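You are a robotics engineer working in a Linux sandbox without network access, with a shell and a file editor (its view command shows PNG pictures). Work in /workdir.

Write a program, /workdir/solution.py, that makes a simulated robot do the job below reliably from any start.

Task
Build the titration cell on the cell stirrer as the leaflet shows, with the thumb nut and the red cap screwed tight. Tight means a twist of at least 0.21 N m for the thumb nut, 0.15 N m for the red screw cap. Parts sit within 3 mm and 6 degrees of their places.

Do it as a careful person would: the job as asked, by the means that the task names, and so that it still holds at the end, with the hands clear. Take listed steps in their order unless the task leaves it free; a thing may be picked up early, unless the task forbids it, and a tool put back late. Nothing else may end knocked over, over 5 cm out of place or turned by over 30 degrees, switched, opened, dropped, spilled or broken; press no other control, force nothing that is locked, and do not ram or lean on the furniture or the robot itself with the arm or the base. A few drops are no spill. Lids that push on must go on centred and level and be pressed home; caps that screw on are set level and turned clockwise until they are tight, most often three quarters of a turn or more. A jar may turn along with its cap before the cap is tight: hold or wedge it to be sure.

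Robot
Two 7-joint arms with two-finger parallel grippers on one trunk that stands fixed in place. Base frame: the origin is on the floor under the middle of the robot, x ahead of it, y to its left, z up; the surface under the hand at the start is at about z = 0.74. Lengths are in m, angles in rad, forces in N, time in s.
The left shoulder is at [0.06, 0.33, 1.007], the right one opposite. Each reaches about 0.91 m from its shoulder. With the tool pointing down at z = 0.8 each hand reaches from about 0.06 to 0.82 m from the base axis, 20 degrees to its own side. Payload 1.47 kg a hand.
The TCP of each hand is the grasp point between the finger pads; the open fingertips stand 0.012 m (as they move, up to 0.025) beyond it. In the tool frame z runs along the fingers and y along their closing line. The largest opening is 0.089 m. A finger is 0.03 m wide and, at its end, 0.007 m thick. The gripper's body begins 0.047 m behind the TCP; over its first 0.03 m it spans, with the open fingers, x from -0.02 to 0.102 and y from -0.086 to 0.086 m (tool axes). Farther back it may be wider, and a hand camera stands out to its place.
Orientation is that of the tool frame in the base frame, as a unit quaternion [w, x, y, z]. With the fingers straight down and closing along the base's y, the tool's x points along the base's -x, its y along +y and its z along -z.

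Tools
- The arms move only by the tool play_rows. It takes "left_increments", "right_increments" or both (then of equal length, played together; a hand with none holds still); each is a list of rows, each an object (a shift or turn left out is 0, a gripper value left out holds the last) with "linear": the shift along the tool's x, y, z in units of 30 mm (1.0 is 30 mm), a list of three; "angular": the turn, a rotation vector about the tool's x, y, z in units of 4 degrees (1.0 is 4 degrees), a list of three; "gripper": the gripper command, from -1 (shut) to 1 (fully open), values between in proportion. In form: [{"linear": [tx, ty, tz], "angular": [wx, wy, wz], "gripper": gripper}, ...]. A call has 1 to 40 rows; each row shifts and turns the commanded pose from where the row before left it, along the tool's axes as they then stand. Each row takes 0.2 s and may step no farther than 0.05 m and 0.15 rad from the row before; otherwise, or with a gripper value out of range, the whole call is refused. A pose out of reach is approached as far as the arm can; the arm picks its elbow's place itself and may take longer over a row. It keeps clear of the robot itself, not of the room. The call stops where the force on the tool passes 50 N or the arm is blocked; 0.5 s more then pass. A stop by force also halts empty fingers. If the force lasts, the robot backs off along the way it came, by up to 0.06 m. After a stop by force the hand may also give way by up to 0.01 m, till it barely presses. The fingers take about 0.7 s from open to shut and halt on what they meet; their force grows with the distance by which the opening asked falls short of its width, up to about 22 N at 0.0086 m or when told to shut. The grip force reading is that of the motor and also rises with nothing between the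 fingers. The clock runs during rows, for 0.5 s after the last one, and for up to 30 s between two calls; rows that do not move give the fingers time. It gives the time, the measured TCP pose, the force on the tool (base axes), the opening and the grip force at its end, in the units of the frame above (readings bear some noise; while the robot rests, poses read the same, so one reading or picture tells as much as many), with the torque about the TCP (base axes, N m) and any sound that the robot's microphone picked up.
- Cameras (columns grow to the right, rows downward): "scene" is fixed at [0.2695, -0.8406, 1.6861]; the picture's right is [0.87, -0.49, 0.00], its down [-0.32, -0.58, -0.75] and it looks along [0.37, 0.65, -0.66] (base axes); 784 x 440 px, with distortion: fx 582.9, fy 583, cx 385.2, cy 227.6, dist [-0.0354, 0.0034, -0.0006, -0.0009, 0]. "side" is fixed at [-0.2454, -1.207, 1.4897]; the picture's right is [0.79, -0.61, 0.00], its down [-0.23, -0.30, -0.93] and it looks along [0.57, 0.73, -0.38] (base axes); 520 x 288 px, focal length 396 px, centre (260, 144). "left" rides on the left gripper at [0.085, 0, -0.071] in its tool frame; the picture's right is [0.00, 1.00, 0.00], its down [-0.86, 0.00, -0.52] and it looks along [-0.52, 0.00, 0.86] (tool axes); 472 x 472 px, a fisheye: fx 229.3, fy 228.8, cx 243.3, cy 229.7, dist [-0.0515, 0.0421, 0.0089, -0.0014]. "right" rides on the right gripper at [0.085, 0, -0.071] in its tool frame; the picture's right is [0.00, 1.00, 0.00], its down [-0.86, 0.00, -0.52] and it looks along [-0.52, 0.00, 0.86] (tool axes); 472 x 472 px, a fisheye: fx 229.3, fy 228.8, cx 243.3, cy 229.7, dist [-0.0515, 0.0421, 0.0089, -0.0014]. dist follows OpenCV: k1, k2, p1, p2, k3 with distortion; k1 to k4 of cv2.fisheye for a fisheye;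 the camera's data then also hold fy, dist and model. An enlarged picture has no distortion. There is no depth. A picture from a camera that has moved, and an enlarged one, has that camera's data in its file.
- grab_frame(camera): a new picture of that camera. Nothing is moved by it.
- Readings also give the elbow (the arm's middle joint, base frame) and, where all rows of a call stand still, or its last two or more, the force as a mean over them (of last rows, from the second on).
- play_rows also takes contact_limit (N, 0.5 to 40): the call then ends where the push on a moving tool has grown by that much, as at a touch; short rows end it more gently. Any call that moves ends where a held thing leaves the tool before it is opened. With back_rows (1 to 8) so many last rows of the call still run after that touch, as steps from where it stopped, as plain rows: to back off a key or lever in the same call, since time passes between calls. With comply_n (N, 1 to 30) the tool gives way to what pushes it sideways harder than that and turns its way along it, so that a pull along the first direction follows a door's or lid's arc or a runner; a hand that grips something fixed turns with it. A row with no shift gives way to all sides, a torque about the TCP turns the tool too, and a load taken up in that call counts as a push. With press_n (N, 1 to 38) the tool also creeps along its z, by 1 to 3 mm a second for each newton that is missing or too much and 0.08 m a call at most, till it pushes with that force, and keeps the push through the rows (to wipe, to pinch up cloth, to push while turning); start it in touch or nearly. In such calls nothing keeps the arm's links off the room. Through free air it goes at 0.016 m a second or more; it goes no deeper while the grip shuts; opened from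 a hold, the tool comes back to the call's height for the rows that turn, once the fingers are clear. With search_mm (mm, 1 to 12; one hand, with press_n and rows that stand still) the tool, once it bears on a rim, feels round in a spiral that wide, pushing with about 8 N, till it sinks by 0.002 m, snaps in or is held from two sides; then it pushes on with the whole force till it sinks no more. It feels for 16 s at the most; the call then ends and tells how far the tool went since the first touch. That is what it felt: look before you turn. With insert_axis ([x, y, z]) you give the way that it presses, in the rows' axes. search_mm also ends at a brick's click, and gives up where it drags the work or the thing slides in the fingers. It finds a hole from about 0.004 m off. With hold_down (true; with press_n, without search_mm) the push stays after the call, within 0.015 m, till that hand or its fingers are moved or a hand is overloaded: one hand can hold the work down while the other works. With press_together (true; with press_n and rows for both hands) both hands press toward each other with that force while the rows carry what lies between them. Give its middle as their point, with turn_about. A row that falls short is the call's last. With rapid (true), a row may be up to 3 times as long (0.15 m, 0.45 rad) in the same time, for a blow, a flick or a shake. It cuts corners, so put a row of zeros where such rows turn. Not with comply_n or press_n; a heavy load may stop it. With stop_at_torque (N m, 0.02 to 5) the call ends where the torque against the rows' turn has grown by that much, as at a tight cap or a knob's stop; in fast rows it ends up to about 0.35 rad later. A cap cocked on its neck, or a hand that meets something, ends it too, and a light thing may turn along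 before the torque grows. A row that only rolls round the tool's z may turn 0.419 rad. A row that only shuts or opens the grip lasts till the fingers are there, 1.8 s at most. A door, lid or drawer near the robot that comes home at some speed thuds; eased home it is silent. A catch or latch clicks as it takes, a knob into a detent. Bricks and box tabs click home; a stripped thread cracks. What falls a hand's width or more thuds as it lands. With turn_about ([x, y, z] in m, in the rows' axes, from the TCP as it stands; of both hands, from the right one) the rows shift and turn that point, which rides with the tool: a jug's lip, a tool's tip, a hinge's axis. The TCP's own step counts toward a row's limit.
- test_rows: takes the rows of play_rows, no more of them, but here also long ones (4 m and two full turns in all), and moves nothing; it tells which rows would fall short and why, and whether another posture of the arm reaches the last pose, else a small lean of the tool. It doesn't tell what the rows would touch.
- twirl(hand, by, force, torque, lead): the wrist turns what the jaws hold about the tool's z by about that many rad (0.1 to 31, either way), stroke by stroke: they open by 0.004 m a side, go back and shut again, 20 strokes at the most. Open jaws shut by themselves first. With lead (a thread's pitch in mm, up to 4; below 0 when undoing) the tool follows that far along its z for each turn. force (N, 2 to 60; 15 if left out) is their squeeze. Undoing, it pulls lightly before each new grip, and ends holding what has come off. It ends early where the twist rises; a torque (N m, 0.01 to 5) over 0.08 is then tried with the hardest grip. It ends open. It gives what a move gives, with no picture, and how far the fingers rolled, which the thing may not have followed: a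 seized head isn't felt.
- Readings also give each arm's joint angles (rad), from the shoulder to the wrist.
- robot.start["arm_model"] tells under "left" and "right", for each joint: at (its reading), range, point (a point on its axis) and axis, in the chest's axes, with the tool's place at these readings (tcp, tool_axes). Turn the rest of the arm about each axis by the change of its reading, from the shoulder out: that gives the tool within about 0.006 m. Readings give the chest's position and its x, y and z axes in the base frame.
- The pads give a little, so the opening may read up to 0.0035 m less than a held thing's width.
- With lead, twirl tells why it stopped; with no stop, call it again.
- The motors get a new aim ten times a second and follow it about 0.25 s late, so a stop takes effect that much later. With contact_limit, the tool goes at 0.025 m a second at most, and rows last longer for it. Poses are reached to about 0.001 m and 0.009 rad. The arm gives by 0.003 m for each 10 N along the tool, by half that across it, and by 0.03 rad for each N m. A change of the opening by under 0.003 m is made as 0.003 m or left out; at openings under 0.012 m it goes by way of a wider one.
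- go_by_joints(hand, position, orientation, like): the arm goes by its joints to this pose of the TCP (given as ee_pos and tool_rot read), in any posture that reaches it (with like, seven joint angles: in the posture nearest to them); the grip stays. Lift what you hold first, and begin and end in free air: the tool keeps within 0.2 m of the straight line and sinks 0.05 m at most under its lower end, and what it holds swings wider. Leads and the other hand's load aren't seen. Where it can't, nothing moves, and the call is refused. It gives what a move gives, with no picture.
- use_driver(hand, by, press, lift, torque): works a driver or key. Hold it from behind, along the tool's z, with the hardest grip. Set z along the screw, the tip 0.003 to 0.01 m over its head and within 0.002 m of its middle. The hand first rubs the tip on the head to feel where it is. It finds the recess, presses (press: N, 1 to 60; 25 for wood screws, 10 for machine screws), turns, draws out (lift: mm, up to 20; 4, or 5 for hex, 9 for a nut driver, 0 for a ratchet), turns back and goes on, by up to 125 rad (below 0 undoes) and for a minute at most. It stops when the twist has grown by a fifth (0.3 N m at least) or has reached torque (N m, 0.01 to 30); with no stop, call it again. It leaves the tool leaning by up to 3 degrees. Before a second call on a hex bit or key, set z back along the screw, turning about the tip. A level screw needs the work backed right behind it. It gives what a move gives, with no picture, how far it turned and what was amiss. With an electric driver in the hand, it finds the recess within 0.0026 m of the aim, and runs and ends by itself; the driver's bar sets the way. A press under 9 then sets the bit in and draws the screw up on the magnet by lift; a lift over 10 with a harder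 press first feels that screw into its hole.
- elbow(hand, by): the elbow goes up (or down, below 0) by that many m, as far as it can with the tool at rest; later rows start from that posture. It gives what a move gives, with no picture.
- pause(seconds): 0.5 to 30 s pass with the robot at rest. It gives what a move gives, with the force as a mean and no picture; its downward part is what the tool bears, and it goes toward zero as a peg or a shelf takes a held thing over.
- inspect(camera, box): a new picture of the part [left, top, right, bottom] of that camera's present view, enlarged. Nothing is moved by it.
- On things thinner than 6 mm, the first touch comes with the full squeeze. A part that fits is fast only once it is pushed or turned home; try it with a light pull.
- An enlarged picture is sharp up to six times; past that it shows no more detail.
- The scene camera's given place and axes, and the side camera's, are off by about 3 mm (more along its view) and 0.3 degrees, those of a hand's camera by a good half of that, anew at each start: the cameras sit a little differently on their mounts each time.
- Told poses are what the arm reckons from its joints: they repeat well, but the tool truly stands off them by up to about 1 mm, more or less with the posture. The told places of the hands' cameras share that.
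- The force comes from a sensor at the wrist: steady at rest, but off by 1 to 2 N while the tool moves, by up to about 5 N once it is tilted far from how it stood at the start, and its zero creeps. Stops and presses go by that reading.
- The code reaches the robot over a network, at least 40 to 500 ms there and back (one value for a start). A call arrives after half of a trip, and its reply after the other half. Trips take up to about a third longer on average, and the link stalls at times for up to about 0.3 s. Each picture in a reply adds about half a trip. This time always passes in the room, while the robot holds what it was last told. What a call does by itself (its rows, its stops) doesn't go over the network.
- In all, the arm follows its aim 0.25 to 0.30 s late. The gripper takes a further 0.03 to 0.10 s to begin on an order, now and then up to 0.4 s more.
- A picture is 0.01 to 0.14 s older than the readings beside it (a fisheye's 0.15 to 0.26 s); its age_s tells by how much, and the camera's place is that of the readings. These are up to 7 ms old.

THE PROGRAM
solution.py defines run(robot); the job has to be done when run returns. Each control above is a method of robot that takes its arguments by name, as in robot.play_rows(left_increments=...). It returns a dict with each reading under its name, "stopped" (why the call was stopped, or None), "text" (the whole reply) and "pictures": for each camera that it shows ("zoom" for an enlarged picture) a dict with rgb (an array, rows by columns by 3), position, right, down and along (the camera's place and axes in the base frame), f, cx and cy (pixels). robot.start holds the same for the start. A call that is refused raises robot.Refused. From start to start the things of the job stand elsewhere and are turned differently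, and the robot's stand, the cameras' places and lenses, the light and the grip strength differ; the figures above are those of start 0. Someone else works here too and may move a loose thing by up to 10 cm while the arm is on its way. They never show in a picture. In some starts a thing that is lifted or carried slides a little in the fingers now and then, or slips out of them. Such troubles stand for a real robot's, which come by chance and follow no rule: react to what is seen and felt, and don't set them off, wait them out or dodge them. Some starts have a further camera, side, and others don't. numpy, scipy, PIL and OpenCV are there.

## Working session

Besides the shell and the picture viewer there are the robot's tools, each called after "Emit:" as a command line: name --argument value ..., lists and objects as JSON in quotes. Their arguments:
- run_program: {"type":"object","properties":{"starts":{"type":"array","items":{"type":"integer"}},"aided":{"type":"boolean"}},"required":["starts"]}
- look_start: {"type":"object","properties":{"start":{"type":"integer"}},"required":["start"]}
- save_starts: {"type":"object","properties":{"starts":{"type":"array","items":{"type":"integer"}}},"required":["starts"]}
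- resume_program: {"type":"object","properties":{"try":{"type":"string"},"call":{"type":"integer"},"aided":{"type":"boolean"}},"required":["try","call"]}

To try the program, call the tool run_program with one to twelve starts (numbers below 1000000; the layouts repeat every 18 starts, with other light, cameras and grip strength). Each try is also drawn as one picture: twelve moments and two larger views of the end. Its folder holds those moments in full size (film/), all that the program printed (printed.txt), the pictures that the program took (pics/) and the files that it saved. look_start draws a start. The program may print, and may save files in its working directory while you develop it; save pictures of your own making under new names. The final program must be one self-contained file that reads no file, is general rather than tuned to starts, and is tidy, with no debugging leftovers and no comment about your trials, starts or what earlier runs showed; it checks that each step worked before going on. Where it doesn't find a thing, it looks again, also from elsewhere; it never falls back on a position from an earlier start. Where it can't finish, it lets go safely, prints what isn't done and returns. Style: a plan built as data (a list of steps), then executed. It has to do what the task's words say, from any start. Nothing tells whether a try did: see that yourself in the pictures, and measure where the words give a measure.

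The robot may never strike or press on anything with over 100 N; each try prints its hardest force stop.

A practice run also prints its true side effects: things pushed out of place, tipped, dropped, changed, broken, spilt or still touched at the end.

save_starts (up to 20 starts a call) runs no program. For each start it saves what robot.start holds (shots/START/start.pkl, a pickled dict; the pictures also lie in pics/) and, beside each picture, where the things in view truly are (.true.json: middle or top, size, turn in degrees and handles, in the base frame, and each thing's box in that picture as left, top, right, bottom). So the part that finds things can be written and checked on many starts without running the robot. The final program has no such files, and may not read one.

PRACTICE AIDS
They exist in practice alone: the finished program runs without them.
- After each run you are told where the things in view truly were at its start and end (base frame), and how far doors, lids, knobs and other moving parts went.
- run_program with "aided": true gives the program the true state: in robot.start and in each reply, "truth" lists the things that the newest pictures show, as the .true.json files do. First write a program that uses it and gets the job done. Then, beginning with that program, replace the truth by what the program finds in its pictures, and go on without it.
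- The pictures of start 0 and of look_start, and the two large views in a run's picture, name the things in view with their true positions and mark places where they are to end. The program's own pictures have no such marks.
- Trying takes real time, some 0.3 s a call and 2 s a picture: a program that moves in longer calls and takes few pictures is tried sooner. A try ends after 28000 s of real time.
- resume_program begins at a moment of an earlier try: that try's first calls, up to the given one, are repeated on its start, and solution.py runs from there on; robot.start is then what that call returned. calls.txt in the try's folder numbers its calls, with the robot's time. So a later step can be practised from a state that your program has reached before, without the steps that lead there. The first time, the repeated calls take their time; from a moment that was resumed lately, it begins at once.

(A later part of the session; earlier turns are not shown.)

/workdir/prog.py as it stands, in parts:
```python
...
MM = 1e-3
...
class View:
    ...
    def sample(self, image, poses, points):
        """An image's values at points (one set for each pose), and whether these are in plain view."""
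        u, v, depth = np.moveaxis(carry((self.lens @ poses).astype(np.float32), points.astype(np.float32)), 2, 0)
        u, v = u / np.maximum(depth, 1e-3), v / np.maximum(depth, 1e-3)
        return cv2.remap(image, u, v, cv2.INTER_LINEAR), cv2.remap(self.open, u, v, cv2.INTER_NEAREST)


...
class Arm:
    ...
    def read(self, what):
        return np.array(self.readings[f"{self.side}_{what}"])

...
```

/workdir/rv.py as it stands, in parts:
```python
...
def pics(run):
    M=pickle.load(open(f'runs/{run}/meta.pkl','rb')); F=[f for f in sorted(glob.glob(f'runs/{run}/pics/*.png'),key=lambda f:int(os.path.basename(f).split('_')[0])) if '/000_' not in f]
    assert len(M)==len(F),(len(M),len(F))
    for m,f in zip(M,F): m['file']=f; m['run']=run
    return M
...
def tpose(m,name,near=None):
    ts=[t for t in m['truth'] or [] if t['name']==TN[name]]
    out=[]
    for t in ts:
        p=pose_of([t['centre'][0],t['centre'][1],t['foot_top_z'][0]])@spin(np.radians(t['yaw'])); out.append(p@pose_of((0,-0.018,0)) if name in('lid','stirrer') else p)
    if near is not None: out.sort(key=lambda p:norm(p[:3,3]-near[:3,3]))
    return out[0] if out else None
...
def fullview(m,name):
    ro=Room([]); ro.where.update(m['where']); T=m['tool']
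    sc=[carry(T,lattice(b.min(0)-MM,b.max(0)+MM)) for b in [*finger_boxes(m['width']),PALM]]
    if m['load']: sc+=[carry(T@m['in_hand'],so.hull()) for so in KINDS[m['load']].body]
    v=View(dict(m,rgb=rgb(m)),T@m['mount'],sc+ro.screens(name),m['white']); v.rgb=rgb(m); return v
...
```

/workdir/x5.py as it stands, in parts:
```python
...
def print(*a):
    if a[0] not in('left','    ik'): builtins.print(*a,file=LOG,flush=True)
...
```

View /workdir/v/a.png

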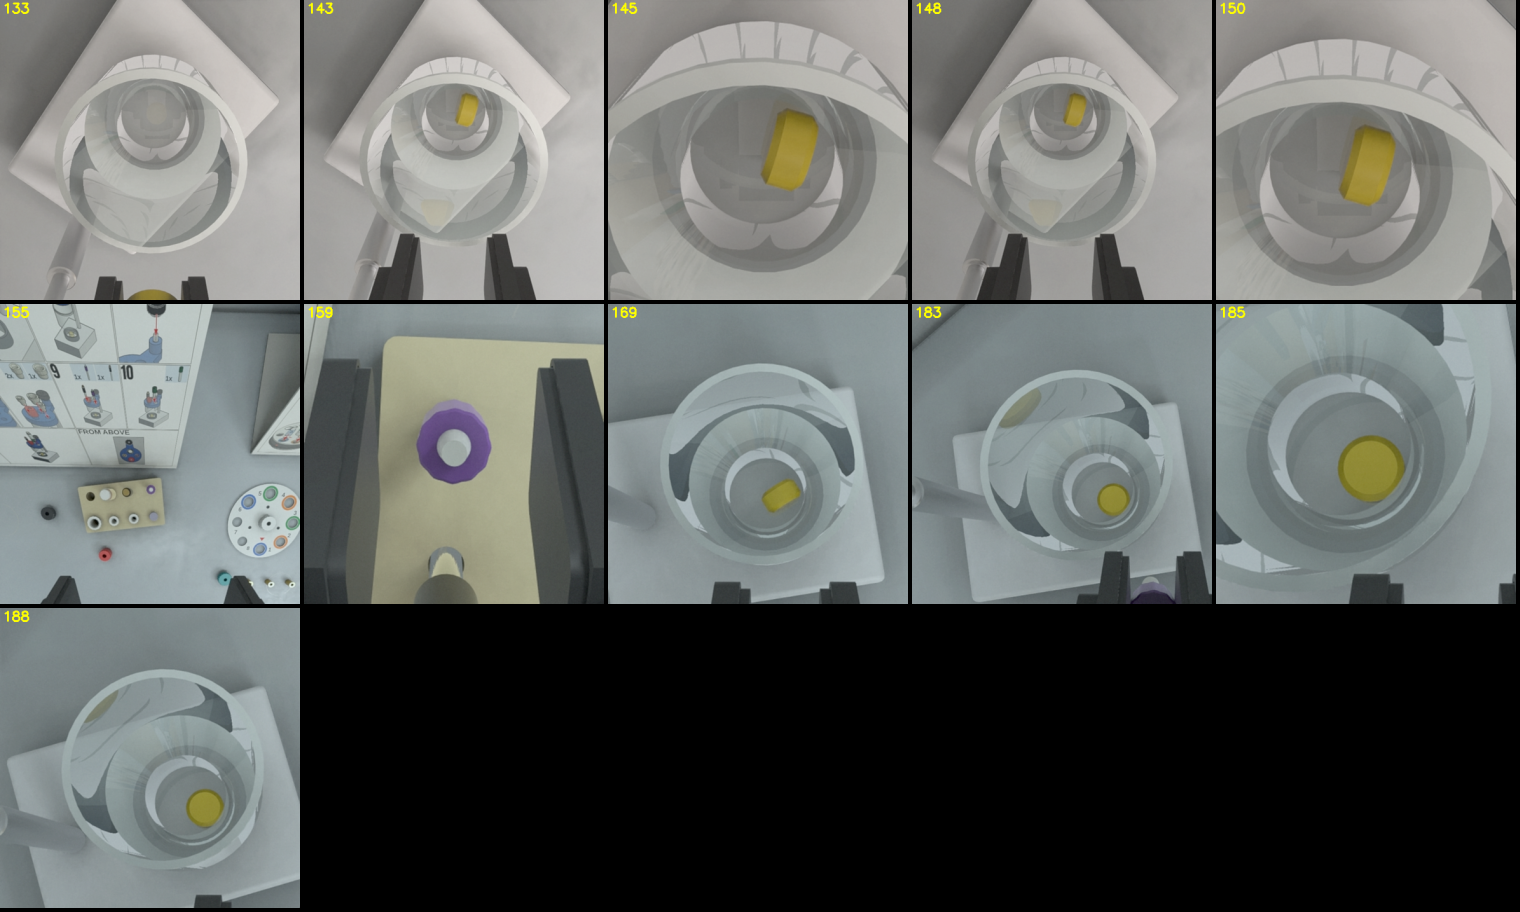

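```bash
cd /workdir && cat > /tmp/a.py <<'E'
exec(open('rv.py').read())
for run in sorted(glob.glob('runs/04[046]_start*')):
    M=pics(os.path.basename(run)); row=[]
    for m in M:
        if m.get('step')=='fit the septum' and 'measure' in m['why'] and 'septum' in m['where'] and ('grip' in m['why'] or 'is_seated' in m['why']):
            v=fullview(m,'septum'); p=tpose(m,'septum')
            if p is None: continue
            a=np.arange(12)*np.pi/6; P=np.c_[5*np.cos(a),5*np.sin(a),15+0*a]*MM
            re,ok=v.sample(np.ascontiguousarray(v.tint.real),p[None],P[None]); im,_=v.sample(np.ascontiguousarray(v.tint.imag),p[None],P[None]); li,_=v.sample(v.light,p[None],P[None])
            row.append(f"{m['side'][0]}({np.median(re):.2f},{np.median(im):.2f},{np.median(li):.2f})")
    print(run[-7:],*row[:3],end=' | ')
E
python /tmp/a.py
```

```text
start54 r(0.03,0.12,-0.13) r(0.02,0.12,-0.28) | start55 r(0.04,0.12,-0.21) r(0.03,0.12,-0.14) | start56 r(0.05,0.11,-0.18) r(0.04,0.10,-0.34) | start57 r(0.03,0.13,-0.21) r(0.02,0.12,-0.41) r(0.03,0.13,-0.28) | start58 r(0.04,0.11,-0.25) r(0.03,0.12,-0.08) | start59 r(0.03,0.12,-0.02) r(0.02,0.12,-0.23) | start62 r(0.05,0.11,-0.16) r(0.05,0.10,-0.30) | start63 r(0.01,0.16,-0.29) r(0.02,0.14,-0.23) | start64 r(0.01,0.15,-0.34) r(0.02,0.13,-0.61) | start68 r(0.04,0.11,-0.12) r(0.04,0.11,0.01) | start69 r(0.05,0.12,-0.03) r(0.05,0.12,-0.04) r(0.05,0.12,-0.01) | start71 r(0.03,0.13,-0.18) r(0.02,0.13,-0.28) | start72 r(0.03,0.12,-0.09) r(0.02,0.12,-0.13) | start75 r(0.02,0.13,-0.25) r(0.01,0.13,-0.39) | start78 r(0.02,0.14,-0.07) r(0.03,0.12,-0.32) | start79 r(0.03,0.12,-0.05) r(0.02,0.12,-0.19) | start80 r(0.05,0.11,-0.10) r(0.05,0.10,-0.26) r(0.05,0.10,-0.18) | start81 r(0.01,0.15,-0.24) r(0.02,0.13,-0.25) | start82 r(0.02,0.15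,-0.26) r(0.01,0.13,-0.51) | start83 r(0.02,0.13,-0.12) r(0.01,0.13,-0.45) | start84 r(0.03,0.13,-0.12) r(0.04,0.12,-0.08) | start85 r(0.02,0.15,-0.26) r(0.01,0.15,-0.44) r(0.02,0.15,-0.33) | start87 r(0.05,0.11,-0.04) r(0.05,0.11,-0.11) | start88 r(0.05,0.11,-0.09) r(0.04,0.11,-0.22) | tart100 r(0.01,0.15,-0.23) r(0.01,0.12,-0.50) | tart103 r(0.02,0.15,-0.19) r(0.01,0.14,-0.40) r(0.02,0.14,-0.24) | tart105 r(0.05,0.12,-0.21) r(0.06,0.10,-0.09) | 
```

```bash
cd /workdir; ls; wc -l src/*.py; cat mk.sh; cat src/a_base.py src/b_parts.py
```

```text
cal1.py
cal2.py
col.py
dev.py
dsc.py
e1.py
e10.py
e11.py
e2.py
e3.py
e4.py
e5.py
e6.py
e7.py
e8.py
e9.py
ed.py
ev.py
fing.py
fing2.py
fit2.py
fitlid.py
harness.py
lay.py
lg.sh
lidst.py
mk.sh
mkres.py
mo.py
mont.py
ortho.py
p1.py
p2.py
pics
pk.py
prog.py
runs
rv.py
s1.py
s2.py
s3.py
s4.py
s5.py
s6.py
s7.py
s8.py
s9.py
shots
solution.py
src
src_bak_0010
src_bak_0200
src_bak_0330
start0
summ.py
t.py
t1.py
t10.py
t11.py
t12.py
t2.py
t3.py
t4.py
t5.py
t6.py
t7.py
t8.py
t9.py
tc.py
tm.py
tm_a.txt
tm_b.txt
tn.py
tn_a.txt
tn_b.txt
tp.py
tp_a.txt
tp_b.txt
tq.py
tq2.py
tq3.py
tr.py
tr_a.txt
tv.py
tw.py
v
v1.py
x1.py
x10.py
x11.py
x12.py
x2.py
x3.py
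x4.py
x5.py
x6.py
x7.py
x8.py
x9.py
   66 src/a_base.py
  168 src/b_parts.py
  128 src/c_vision.py
  237 src/d_hand.py
  275 src/e_room.py
  373 src/f_job.py
  262 src/g_steps.py
 1509 total
#!/bin/bash
cd /workdir; cat src/[a-z]_*.py > prog.py; if [ "$1" = final ]; then cp prog.py solution.py; else cat prog.py harness.py > solution.py; fi; python -c "import ast;ast.parse(open('solution.py').read())"; wc -l prog.py
"""Builds the titration cell on its stirrer, as the leaflet shows.

Shapes are given in mm in a thing's own frame; all else is in m and rad. A pose is a 4 x 4 matrix in the base frame.
"""
import itertools
from dataclasses import dataclass, replace
from functools import cache, cached_property

import cv2
import numpy as np
from scipy.spatial.transform import Rotation

MM = 1e-3
UP = np.array([0.0, 0.0, 1.0])
TABLE = 0.74
BENCH = np.array([[0.28, -0.46], [0.92, 0.47]])     # the part of the table where the kit may stand
LEFT_WALL, FRONT_WALL = 0.49, 0.99


class Trouble(Exception):
    """Something did not go as it should have."""


# ---------------------------------------------------------------- poses

def pose_of(position=(0.0, 0.0, 0.0), rotvec=(0.0, 0.0, 0.0)):
    """Poses from positions and rotation vectors; either may be an array of them."""
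    position, rotvec = np.broadcast_arrays(np.asarray(position, float), np.asarray(rotvec, float))
    pose = np.tile(np.eye(4), position.shape[:-1] + (1, 1))
    pose[..., :3, :3] = Rotation.from_rotvec(rotvec.reshape(-1, 3).copy()).as_matrix().reshape(rotvec.shape + (3,))
    pose[..., :3, 3] = position
    return pose


def spin(angle):
    """Turns about the z axis."""
    return pose_of(rotvec=np.multiply.outer(angle, UP))


def lift(height):
    """Shifts along the z axis."""
    return pose_of(np.multiply.outer(height, UP))


def attitude(heading, lean):
    """The tool with its camera toward `heading` and its fingers leaning that way from straight down."""
    return spin(heading) @ np.diag([1.0, -1.0, -1.0, 1.0]) @ pose_of(rotvec=np.multiply.outer(lean, [0, 1, 0]))


def carry(pose, points):
    """Points given in the frame of one or more poses, in the outer frame."""
    return points @ np.swapaxes(pose[..., :3, :3], -1, -2).copy() + pose[..., None, :3, 3]


def rotvec_of(pose):
    return Rotation.from_matrix(pose[..., :3, :3]).as_rotvec()


def lattice(low, high, spacing=np.inf):
    """Points that fill the box between two corners; only its corners if no spacing is given."""
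    counts = np.maximum(2, np.ceil(np.abs(np.subtract(high, low)) / spacing) + 1).astype(int)
    axes = [np.unique(np.linspace(a, b, n)) for a, b, n in zip(low, high, counts)]
    return np.stack(np.meshgrid(*axes, indexing="ij"), -1).reshape(-1, len(axes))


inverse, norm = np.linalg.inv, np.linalg.norm


# ---------------------------------------------------------------- the kit

FAR = 0.025     # a gap of this size is as good as any


@dataclass(frozen=True)
class Solid:
    """An upright prism whose outline is a circle or, with `half`, a rounded rectangle."""
    radius: float
    bottom: float
    top: float
    shade: str = ""             # how it stands out in a picture, if it is looked for
    at: tuple = (0, 0)
    half: tuple = (0, 0)
    wall: float = np.inf        # its thickness, if it is a tube
    hole: bool = False

    def outline(self, count):
        """Points round the outline, and the normals there that lead out of the material."""
        angle = (np.arange(count) + 0.5) * 2 * np.pi / count
        ray = np.stack([np.cos(angle), np.sin(angle)], 1)
        if any(self.half):
            ray *= np.add(self.half, self.radius) / np.abs(ray).max(1, keepdims=True)
        core = np.clip(ray, np.negative(self.half), self.half)
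        normal = (ray - core) / norm(ray - core, axis=1, keepdims=True)
        return (self.at + core + self.radius * normal) * MM, -normal if self.hole else normal

    def probes(self, eyes, scale, count):
        """For each eye, points just inside and just outside of the edge that it shows against its background."""
        point, normal = self.outline(count)
        sight = eyes[:, None, :2] - point
        facing = np.clip(4 * (sight * normal).sum(2) / np.hypot(sight[..., 0], sight[..., 1]), -1, 1)
        height = MM * (self.top + self.bottom - facing * (self.top - self.bottom))[..., None] / 2 * UP
        return [np.c_[point + step * normal, np.zeros(count)] + height
                for step in (-min(scale, self.wall * MM / 2), scale)]

    def hull(self, levels=2):
        """Points on its side."""
        return np.concatenate([np.c_[self.outline(20)[0], np.full(20, z * MM)]
                               for z in np.linspace(self.bottom, self.top, levels)])

    def gap(self, points, upward):
        """Distance of points from it, with the room under it filled in; gaps over it count `upward` times."""
        x, y, z = points.T / MM
        beside = np.hypot(np.maximum(np.abs(x - self.at[0]) - self.half[0], 0),
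                          np.maximum(np.abs(y - self.at[1]) - self.half[1], 0)) - self.radius
        beside = np.maximum(beside, -beside - self.wall)
        over = upward * (z - self.top)
        return MM * np.where((beside > 0) & (over > 0), np.hypot(beside, over), np.maximum(beside, over))


@dataclass(frozen=True)
class Grip:
    """The round band by which a part is held: its width, and the heights between which the fingers may lie."""
    width: float
    floor: float
    top: float
    at: tuple = (0, 0)


@dataclass(frozen=True)
class Kind:
    solids: tuple
    grip: Grip = None
    grain: float = 3.0          # the spacing at which a search cannot miss it
    upright: tuple = None       # of a toppled part: the position and rotation vector of its own frame

    @cached_property
    def body(self):
        return [solid for solid in self.solids if not solid.hole]

    @cached_property
    def edges(self):
        return [solid for solid in self.solids if solid.shade]

    @cached_property
    def points(self):
        return np.concatenate([solid.hull(4) for solid in self.body])

    @cached_property
    def corners(self):
        return lattice(self.points.min(0), self.points.max(0))

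    @cached_property
    def rim(self):
        """Points on the upper edges by which it is known."""
        return np.concatenate([solid.hull()[20::2] for solid in self.edges])

    @cached_property
    def height(self):
        return self.points[:, 2].max()

    @cached_property
    def extent(self):
        return norm(self.points[:, :2], axis=1).max()

    @cached_property
    def round(self):
        return not any(any(solid.at + solid.half) for solid in self.solids)

    def gap(self, pose, points, upward=1.0):
        """Distance of points from such a thing, where that is small enough to matter."""
        corners = carry(pose, self.corners)
        (low_x, low_y, _), (high_x, high_y, high_z) = corners.min(0) - FAR, corners.max(0) + FAR
        x, y, z = points.T
        near = np.flatnonzero((x > low_x) & (x < high_x) & (y > low_y) & (y < high_y) & (z < high_z))
        local = carry(inverse(pose).astype(np.float32), points[near])
        gaps = np.full(len(points), FAR, np.float32)
        gaps[near] = np.min([solid.gap(local, upward) for solid in self.body], 0)
        return gaps


def tube(radius, wall, bottom, top, shade):
    return Solid(radius, bottom, top, shade, wall=wall), Solid(radius - wall, bottom, top, shade, wall=wall, hole=True)


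def toppled(kind, slope, *shades):
    """A part on its side, with its top toward x and `slope` degrees up, and with these shades for its solids."""
    band, turn, solids = max(kind.solids, key=lambda solid: solid.radius), np.radians([0, 90 - slope, 0]), []
    for solid, shade in zip(kind.solids, shades):
        at = (solid.bottom + solid.top - band.bottom - band.top) / 2, 0
        half = (solid.top - solid.bottom) / 2 - 1, solid.radius - 1
        solids += [Solid(1, band.radius - 0.4 * solid.radius, band.radius + 0.4 * solid.radius, shade, at, half),
                   Solid(1, 0, band.radius + solid.radius, "", at, half)]
    frame = pose_of(MM * np.array([(band.bottom - band.top) / 2, 0, band.radius]), turn) @ lift(-band.bottom * MM)
    return Kind(tuple(solids), Grip(kind.grip.width, 1.5, band.radius), 4.0, (frame[:3, 3], turn))


POST, NECK, WIDE_PORT, LEFT_PORT, RIGHT_PORT = (0, 68), (0, -26.4), (0, 20.8), (-25.5, -2.2), (25.5, -2.2)
NARROW_SLEEVE = Kind((Solid(6.6, 0, 12), Solid(9.5, 12, 21, "pale")), Grip(19, 13.2, 21))
KINDS = {
    "stirrer": Kind((*tube(29.2, 5.3, 42, 58, "dark"), Solid(3, 42, 42, "pale", (0, 18), (51, 71)),
                     Solid(3, 0, 40, "", (0, 18), (52, 72)), Solid(7, 42, 141, at=POST), Solid(4, 141, 181, at=POST))),
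    "rack": Kind((Solid(2, 0, 34, "wood", half=(80, 44)),), grain=10),
    "leaflet": Kind((Solid(1, 0, 0, "paper", half=(209, 152)), Solid(15, 0, 15, half=(209, 152))), grain=20),
    "glass": Kind((Solid(22.5, 0, 30, wall=3), Solid(38, 40, 100, wall=3), *tube(38.1, 3.3, 100, 100, "rim")),
                  Grip(76, 72, 100)),
    "disc": Kind((Solid(8, 0, 11), Solid(9.6, 1.7, 10.3, "yellow")), Grip(20, 3, 11), grain=4),
    "lid": Kind((Solid(43.2, 1.5, 18.7, "blue"), Solid(11.2, 15, 34.1, "blue", POST), Solid(9, 19, 41, at=NECK),
                 Solid(2, 10, 19, at=(0, 52), half=(12, 10)), Solid(11.2, 17.5, 20.5, "blue", WIDE_PORT, hole=True),
                 *(Solid(7.1, 17.5, 20.5, "blue", port, hole=True) for port in (LEFT_PORT, RIGHT_PORT))),
                Grip(18, 22, 41, NECK), grain=6),
    "thumb nut": Kind((Solid(9, 0, 4), Solid(13.9, 4, 15.5, "dark")), Grip(28, 2.5, 16), grain=4),
    "septum": Kind((Solid(4.5, 0, 7), Solid(8.6, 7.5, 14.8, "grey")), Grip(17, 8.2, 15)),
    "red cap": Kind((Solid(13.4, 0.5, 19, "red"), Solid(12, 19, 22)), Grip(27, 5, 20), grain=4),
    "left sleeve": NARROW_SLEEVE,
    "right sleeve": NARROW_SLEEVE,
    "wide sleeve": Kind((Solid(10.6, 0, 12), Solid(13.5, 12, 21, "pale")), Grip(27, 13.2, 21)),
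    "black electrode": Kind((Solid(4.5, 0, 64), Solid(7.6, 65, 94, "dark"), Solid(5, 96, 103, "yellow")),
                            Grip(15, 74, 95)),
    "gas tube": Kind((Solid(4.5, 0, 64), Solid(7.4, 64.7, 89.3, "purple"), Solid(3.3, 90, 100)),
                     Grip(15, 72, 90)),
    "generator": Kind((Solid(8.5, 0, 45), Solid(8.5, 45, 64), Solid(11.8, 64.6, 90, "green")), Grip(24, 72, 90),
                      grain=4),
    "drying tube": Kind((Solid(5.3, 0, 12), Solid(11, 12, 52), Solid(8.5, 52, 62, "pale")), Grip(22, 30, 52)),
}
KINDS.update({f"toppled {name}": toppled(KINDS[name], *lie) for name, lie in {
    "disc": (0, "", "yellow"), "black electrode": (3, "", "dark", "yellow"), "gas tube": (3, "pale", "purple", ""),
    "generator": (3, "", "pale", "green"), "left sleeve": (16, "pale", "pale"), "right sleeve": (16, "pale", "pale"),
    "wide sleeve": (16, "pale", "pale"), "drying tube": (0, "", "orange", "pale")}.items()})
LOOSE = ("stirrer", "rack", "leaflet", "glass", "disc", "lid", "thumb nut", "red cap", "generator")
RACKED = {"wide sleeve": (-60, -26, 22), "left sleeve": (-20, -26, 22), "right sleeve": (20, -26, 22),
          "septum": (60, -26, 27), "drying tube": (-20, 26, 22), "black electrode": (20, 26, 4),
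          "gas tube": (60, 26, 4)}
RACK_TOP, HALF_TURNS = 34 * MM, spin(np.array([0, np.pi]))
LEAFLET_STANCE = pose_of((0, 0, 0.1325), (np.radians(60), 0, 0))
```

```bash
cd /workdir; cat src/c_vision.py src/d_hand.py
```

```text
# ---------------------------------------------------------------- seeing

# the logarithms of red over green and of blue over green, next to those of the table
HUES = {"blue": (-0.35, 0.51), "red": (1.0, -0.04), "yellow": (0.15, -0.8), "green": (-0.5, -0.26),
        "purple": (0.3, 0.42), "orange": (0.2, -0.2), "wood": (0.11, -0.26)}


class View:
    """An enlarged picture from a hand's camera. `screens` are point sets whose hulls hide what lies behind them."""

    def __init__(self, picture, camera, screens, white=None):
        self.eye, self.focal = camera[:3, 3], picture["f"]
        lens = np.array([[self.focal, 0, picture["cx"]], [0, self.focal, picture["cy"]], [0, 0, 1]])
        self.lens = lens @ inverse(camera)[:3]
        self.open = np.ones(picture["rgb"].shape[:2], np.float32)
        for points in screens:
            pixels = carry(self.lens, points)
            pixels = pixels[pixels[:, 2] > 0.005]
            if len(pixels):
                hull = cv2.convexHull((pixels[:, :2] / pixels[:, 2:]).astype(np.int32))
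                cv2.fillConvexPoly(self.open, hull, 0)
        log = np.log(cv2.GaussianBlur(picture["rgb"].astype(np.float32), (0, 0), 0.8) + 6)
        self.white = np.median(log[:len(log) * 2 // 3], (0, 1)) if white is None else white
        red, green, blue = np.moveaxis(log - self.white, 2, 0)
        self.tint, self.light = (red - green) + 1j * (blue - green), (red + green + blue) / 3
        self.shades = {}

    def shade(self, name, blur):
        """A picture in which what is `name` stands about 1 over its surroundings."""
        if (name, blur) not in self.shades:
            if name in HUES:
                match = self.tint / complex(*HUES[name])
                image = np.clip(match.real - np.abs(match.imag), 0, 1.3)
            elif name == "rim":
                image = 3 * self.light + 8 * self.tint.real - 28 * self.tint.imag
            elif name == "paper":
                ink = np.clip((cv2.blur(self.light, (7, 7)) - self.light - 0.05) / 0.02, 0, 3)
                cream = -cv2.blur(self.tint.imag, (7, 7)) / 0.1
                image = (ink + np.clip(cream, -0.5, 1)) * (cream < 2)
            else:
                by_light, by_tint = {"dark": (-1.5, -2.0), "pale": (4.0, -3.0), "grey": (0.0, -4.0)}[name]
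                image = by_light * self.light + by_tint * np.abs(self.tint).clip(0.08 * (name == "grey"))
            self.shades[name, blur] = cv2.GaussianBlur(image.astype(np.float32), (0, 0), blur)
        return self.shades[name, blur]

    def sample(self, image, poses, points):
        """An image's values at points (one set for each pose), and whether these are in plain view."""
        u, v, depth = np.moveaxis(carry((self.lens @ poses).astype(np.float32), points.astype(np.float32)), 2, 0)
        u, v = u / np.maximum(depth, 1e-3), v / np.maximum(depth, 1e-3)
        return cv2.remap(image, u, v, cv2.INTER_LINEAR), cv2.remap(self.open, u, v, cv2.INTER_NEAREST)


def likeness(views, edges, poses, scale, count=32):
    """How well the pictures show these edges for each pose, from -1 to 1, judged `scale` to either side of them."""
    total, seen = np.zeros(len(poses)), np.zeros(len(poses))
    for view in views:
        pixels = carry(view.lens, poses[:, :3, 3])
        inside = np.abs(pixels[:, :2] / pixels[:, 2:] - len(view.open) / 2).max(1) < 1.5 * len(view.open)
        chosen = np.flatnonzero(inside & (pixels[:, 2] > 0))
        for some in np.array_split(chosen, len(chosen) // 20000 + 1) if len(chosen) else ():
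            blur = max(0.5, round(0.8 * scale * view.focal / np.median(pixels[chosen, 2])) / 2)
            eye = np.einsum("nji,nj->ni", poses[some, :3, :3], view.eye - poses[some, :3, 3])
            for edge in edges:
                image = view.shade(edge.shade, blur)
                (inner, inner_seen), (outer, outer_seen) = (view.sample(image, poses[some], points)
                                                            for points in edge.probes(eye, scale, count))
                total[some] += (np.tanh(1.5 * (inner - outer)) * inner_seen * outer_seen).sum(1)
                seen[some] += (inner_seen * outer_seen).sum(1)
    return 1.4 * total / (seen + 0.4 * count * len(edges))


def nudged(pose, steps):
    """The pose shifted by steps[:, :3] and turned about its own origin by steps[:, 3:], along the base's axes."""
    poses = pose_of(rotvec=steps[:, 3:]) @ pose
    poses[:, :3, 3] = pose[:3, 3] + steps[:, :3]
    return poses


def ways_on_table(kind):
    return np.eye(6)[:2] if kind.round else np.eye(6)[[0, 1, 5]] / [[1], [1], [kind.extent]]


def refine(views, edges, pose, ways, scales):
    """Climbs from a pose to the one that the pictures show best; gives it with its likeness."""
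    steps = np.array(list(itertools.product((0, -1, 1), repeat=len(ways)))) @ ways
    for scale in scales:
        for stride in (scale / 2, scale / 5, scale / 12):
            for _ in range(6):
                poses = nudged(pose, steps * stride)
                scores = likeness(views, edges, poses, scale)
                pose = poses[scores.argmax()]
                if scores.argmax() == 0:
                    break
    return pose, scores.max()


def search(views, kind, stance, area):
    """The best pose for a thing that stands like `stance` somewhere in an area, with its likeness."""
    grain, edges = kind.grain * MM, kind.edges
    yaws = np.zeros(1) if kind.round else np.arange(-np.pi, np.pi, min(grain / kind.extent * 1.5, 0.2))
    centred = [solid for solid in edges if not any(solid.at + solid.half)]
    places = lattice(*area, grain)
    poses = np.repeat((spin(np.zeros(1) if centred else yaws[yaws < 0]) @ stance)[:, None], len(places), 1)
    poses[..., :2, 3] = places
    scores = np.array([likeness(views, centred or edges, turned, grain, 16 if centred else 32) for turned in poses])
    scores, found = scores.max(0), []
    for _ in range(6):
        if np.isfinite(scores.max()):
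            place = places[scores.argmax()]
            scores[norm(places - place, axis=1) < 3 * grain] = -np.inf
            turned = spin(yaws) @ stance
            turned[:, :2, 3] = place
            best = turned[likeness(views, edges, turned, grain).argmax()]
            found.append(refine(views, edges, best, ways_on_table(kind), (grain, grain / 2)))
    return max(found, key=lambda pair: pair[1])


def stances(name):
    """The names of a part in the ways it may come to rest."""
    return [stance for stance in (name, f"toppled {name}") if stance in KINDS]


def search_fallen(views, name, floor, area):
    """The best likeness for a part that has fallen onto a floor somewhere in an area, with its stance and pose."""
    finds = {stance: search(views, KINDS[stance], lift(floor), area) for stance in stances(name)}
    return max((score, stance, pose) for stance, (pose, score) in finds.items())


# ---------------------------------------------------------------- hands and arms

CAMERA = np.array([85.0, 0.0, -71.0]) * MM
MOUNT = pose_of(CAMERA, (0, np.radians(-31.12), 0)) @ spin(np.pi / 2)      # its axes: right, down and along
FULL_OPENING = 0.089
ELBOW_LIMIT = 0.356     # farther to the left, the elbow may meet the wall


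def fingertip(opening):
    """How far the fingertips stand beyond the TCP."""
    return np.sqrt(0.055 ** 2 - (opening / 2 - 0.0095) ** 2) - 0.030


def finger_boxes(opening):
    """Plates, spines, knuckles and linkages of both fingers, as pairs of corners in the tool frame."""
    boxes = [[(-16, 0, -40), (16, 7, 0)], [(-8.3, 7, -40), (8.3, 13.5, -8)], [(-14, 2, -58), (14, 17, -39)]]
    boxes += [[(-14, 10 + 7 * k, -80), (14, 17 + 7 * k, -44 - 6.5 * k)] for k in (1, 2, 3, 4)]
    boxes = MM * np.array(boxes) + (0, opening / 2, fingertip(opening))
    return np.sort(np.concatenate([boxes, boxes * (1, -1, 1)]), axis=1)


PALM, *BACK_OF_HAND = MM * np.array([[(-22, -51, -150), (38, 51, -47)], [(-58, -19, -125), (-33, 19, -82)],
                                     [(75, -16, -104), (115, 16, -66)], [(-50, -50, -290), (50, 50, -150)]])


def hand_points(opening, spacing):
    """Points on those faces of the hand and the wrist that may look down, sparser toward the back."""
    faces = []
    for low, high in (*finger_boxes(opening), PALM, *BACK_OF_HAND):
        step = spacing * max(1.0, (PALM[1, 2] - high[2]) / 0.03 + 1) * np.array([1, 1, 1.6])
        faces += [lattice((*low[:2], high[2]), high, step), lattice(low, (low[0], *high[1:]), step),
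                  lattice((high[0], *low[1:]), high, 2 * step)]
    return np.concatenate(faces)


def camera_equations(tools, point):
    """Least squares for a camera's error, given looks at one point from several tool poses.

    Gives the normal matrix, and how the error would shift the point's apparent place from the mean, in each look.
    """
    rays, axes = (point - carry(tools, CAMERA[None])), np.swapaxes(tools[:, :3, :3], 1, 2)
    moves = np.concatenate([axes, np.cross(axes, rays)], 1)
    shifts = np.swapaxes(moves[..., 2:] * rays[..., :2] / rays[..., 2:] - moves[..., :2], 1, 2)
    shifts = (shifts - shifts.mean(0)).reshape(-1, 6)
    return shifts.T @ shifts + np.diag((0.2 * MM / np.repeat([2 * MM, 0.003], 3)) ** 2), shifts


class Kinematics:
    """Joint angles and poses of one arm. Postures are solved with the elbow upright, in the arm's own plane."""

    def __init__(self, model, chest):
        self.told = np.array(model["at"])
        self.points = np.array(model["point"]) + chest
        self.axes = np.array(model["axis"]) / norm(model["axis"], axis=1, keepdims=True)
        self.tool = pose_of(np.add(model["tcp"], chest), Rotation.from_matrix(model["tool_axes"]).inv().as_rotvec())

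    def forward(self, angles):
        """For rows of angles: the tool's poses, and a point on each joint's axis with that axis."""
        pose, points, axes = np.tile(np.eye(4), (len(angles), 1, 1)), [], []
        for point, axis, change in zip(self.points, self.axes, (angles - self.told).T):
            points.append(carry(pose, point[None])[:, 0])
            axes.append(pose[:, :3, :3] @ axis)
            pose = pose @ pose_of(point, np.outer(change, axis)) @ pose_of(-point)
        return pose @ self.tool, np.stack(points, 1), np.stack(axes, 1)

    def solve(self, poses):
        """Angles for poses, and how much each posture strains the arm (infinite if it is out of reach)."""
        shape, poses = poses.shape[:-2], poses.reshape(-1, 4, 4)
        wrist = poses[:, :3, 3] - 0.247 * poses[:, :3, 2] - self.points[0]
        angles = np.tile([0.0, 0.2, 0.0, 1.6, 0.0, 1.2, 0.0], (len(poses), 1))
        angles[:, 0] = np.arctan2(wrist[:, 1], wrist[:, 0]) * self.axes[0, 2]
        tool, _, axes = self.forward(angles)
        wanted = inverse(tool) @ poses
        angles[:, 6] = np.arctan2(wanted[:, 1, 0], wanted[:, 0, 0]) * (axes[:, 6] * tool[:, :3, 2]).sum(1)
        for _ in range(14):
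            tool, points, axes = self.forward(angles)
            error = np.c_[poses[:, :3, 3] - tool[:, :3, 3], 0.25 * rotvec_of(poses @ inverse(tool))]
            moves = np.concatenate([np.cross(axes, tool[:, None, :3, 3] - points), 0.25 * axes], 2)
            moves[:, 2] = 0
            damped = np.swapaxes(moves, 1, 2) @ moves + 1e-4 * np.eye(6)
            step = (moves @ np.linalg.solve(damped, error[..., None]))[..., 0]
            angles += step * 0.4 / np.abs(step).max(1, keepdims=True).clip(0.4)
        elbow, bend, roll = angles[:, 3], angles[:, 5], np.abs(angles[:, 6])
        # how near the arm is to each of its limits: 1 at the limit, 0 where it is at ease
        near = np.max([(0.8 - elbow) / 0.25, (elbow - 2.6) / 0.3, (0.4 - bend) / 0.25, (roll - 2.2) / 0.5,
                       (points[:, 3, 1] - ELBOW_LIMIT) / 0.012 + 1], 0).clip(0)
        strain = 3 * (1.1 - elbow).clip(0) + 0.1 * roll + 8 * near ** 2
        strain[(near > 1) | (norm(error, axis=1) > MM)] = np.inf
        return angles.reshape(shape + (7,)), strain.reshape(shape)


@dataclass
class Load:
    """A part in a hand. A place is what it stands on (None for the table) and its pose on that."""
    name: str
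    in_hand: np.ndarray     # its pose in the tool frame
    origin: tuple           # the place that it was taken from
    target: tuple = None    # the place that it is bound for

    @property
    def kind(self):
        return KINDS[self.name]


class Arm:
    """The moves, the touch and the sight of one arm."""

    def __init__(self, robot, side, readings):
        self.robot, self.side, self.readings = robot, side, readings
        self.kinematics = Kinematics(robot.start["arm_model"][side], robot.start["chest position"])
        self.outward = 1 if side == "left" else -1
        self.home = pose_of((0.22, 0.33 * self.outward, 1.15)) @ attitude(0.0, 0.26)
        self.hub = pose_of((0.45, 0.28 * self.outward, 1.12)) @ attitude(0.0, 0.26)
        self.mount = MOUNT                          # the camera's pose in the tool frame
        self.white = None                           # the table's colour, as this camera shows it
        self.load = None                            # the part that it holds
        self.aim = self.pose                        # the commanded pose

    def read(self, what):
        return np.array(self.readings[f"{self.side}_{what}"])

    @property
    def pose(self):
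        return pose_of(self.read("ee_pos"), Rotation.from_quat(np.roll(self.read("tool_rot"), -1)).as_rotvec())

    @property
    def holds(self):
        return self.load is not None and self.read("width") / MM > self.load.kind.grip.width - 5

    def call(self, control, may_stop=False, **arguments):
        try:
            reply = getattr(self.robot, control)(**arguments)
        except self.robot.Refused as refusal:
            raise Trouble(f"the {self.side} arm refused a move: {refusal}") from refusal
        self.readings.update(reply)
        if reply["stopped"]:
            self.aim = self.pose
        if self.load and not self.holds:
            raise Trouble(f"the {self.load.name} slipped out of the fingers")
        if reply["stopped"] and not may_stop:
            raise Trouble(f"the {self.side} arm was stopped: {reply['stopped']}")
        return reply

    def play(self, rows, **options):
        """Plays rows; tells whether one of the options ended them early."""
        may_stop = bool(options.keys() - {"turn_about"})
        for first in range(0, len(rows), 40):
            arguments = {f"{self.side}_increments": rows[first:first + 40], **options}
            if self.call("play_rows", may_stop, **arguments)["stopped"]:
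                return True
        return False

    def follow(self, poses, **options):
        """Moves the tool through poses, one row for each."""
        steps, self.aim = inverse(np.r_[[self.aim], poses[:-1]]) @ poses, poses[-1]
        rows = [{"linear": (step[:3, 3] / 0.03).tolist(), "angular": (rotvec_of(step) / np.radians(4)).tolist()}
                for step in steps]
        return self.play(rows, **options)

    def glide(self, goal, stride=0.015, **options):
        """Moves the tool along a straight line."""
        shift, turn = (goal - self.aim)[:3, 3], rotvec_of(goal @ inverse(self.aim))
        count = int(max(norm(shift) / stride, norm(turn) / 0.12)) + 1
        return self.follow(nudged(self.aim, np.outer(np.arange(1, count + 1) / count, np.r_[shift, turn])), **options)

    def sink_to(self, height, force=5.0):
        """Lowers the TCP gently to a height or to a touch; gives how far short of the height it is."""
        far = lift(height - self.aim[2, 3]) @ self.aim
        if self.aim[2, 3] - height < 0.03 or not self.glide(lift(0.018) @ far, 0.005, contact_limit=force):
            self.glide(far, 0.003, contact_limit=force)
        return self.pose[2, 3] - height

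    def feel(self):
        """Feels round for the hole under the held part and lets the part sink into it."""
        self.play([{}] * 8, press_n=8, search_mm=4, insert_axis=(-self.aim[2, :3]).tolist())
        self.aim = self.pose

    def press_along(self, shift, force):
        """Presses down on what the held part touches and moves sideways meanwhile."""
        count = int(norm(shift) / MM) + 1
        rows = [{}] * 5 + [{"linear": (shift @ self.aim[:3, :3] / count / 0.03).tolist()}] * count + [{}] * 2
        self.play(rows, press_n=force, insert_axis=(-self.aim[2, :3]).tolist())
        self.aim = self.pose

    def ease(self, idle):
        """Rises until the tool no longer presses; `idle` is what it bears in free air."""
        for _ in range(5):
            push = self.read("wrist_force")[2] - idle
            if push > 1.2:
                self.glide(lift(0.45 * MM * push) @ self.aim)
        self.aim = self.pose

    def turn(self, pivot, angle, **options):
        """Turns the tool clockwise about the vertical through a point of the tool frame."""
        count = int(abs(angle) / 0.135) + 1
        row = {"angular": (-self.aim[2, :3] * angle / count / np.radians(4)).tolist()}
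        stopped = self.play([row] * count, turn_about=pivot.tolist(), **options)
        self.aim = self.pose
        return stopped

    def twist(self, pivot):
        """The torque that the tool feels about the vertical through a point of the tool frame."""
        return (self.read("wrist_torque") - np.cross(self.pose[:3, :3] @ pivot, self.read("wrist_force")))[2]

    def swing(self, pose, angles):
        quaternion = np.roll(Rotation.from_matrix(pose[:3, :3]).as_quat(), 1)
        self.call("go_by_joints", hand=self.side, position=pose[:3, 3].tolist(), orientation=quaternion.tolist(),
                  like=angles.tolist())
        self.aim = pose

    def open_to(self, opening):
        self.play([{"gripper": float(np.clip(2 * opening / FULL_OPENING - 1, -1, 1))}])

    def rest(self):
        self.call("pause", seconds=0.5)

    def screens(self, with_load=True):
        """Outlines of what the hand and its load hide from the camera."""
        boxes = [*finger_boxes(self.read("width")), PALM]
        hulls = [lattice(box.min(0) - MM, box.max(0) + MM) for box in boxes]
        if self.load and with_load:
            hulls += [carry(self.load.in_hand, solid.hull()) for solid in self.load.kind.body]
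        return [carry(self.pose, hull) for hull in hulls]

    def look(self, points, margin, screens=()):
        """An enlarged picture that takes in the points and a margin round them."""
        lens, camera = self.robot.start["pictures"][self.side], self.pose @ self.mount
        right, down, along = carry(inverse(camera), points).T
        aside = np.hypot(right, down) + 1e-9
        pixels = np.c_[right, down] * (lens["f"] * np.arctan2(aside, along) / aside)[:, None] + (lens["cx"], lens["cy"])
        half = np.clip(np.ptp(pixels, axis=0).max() / 2 + lens["f"] * margin / np.hypot(aside, along).mean(), 40, 140)
        middle = np.clip((pixels.min(0) + pixels.max(0)) / 2, half, len(lens["rgb"]) - half)
        corner, size = (middle - half).astype(int), int(2 * half)
        picture = self.call("inspect", camera=self.side, box=np.r_[corner, corner + size].tolist())["pictures"]["zoom"]
        return View(picture, camera, screens, self.white)
```

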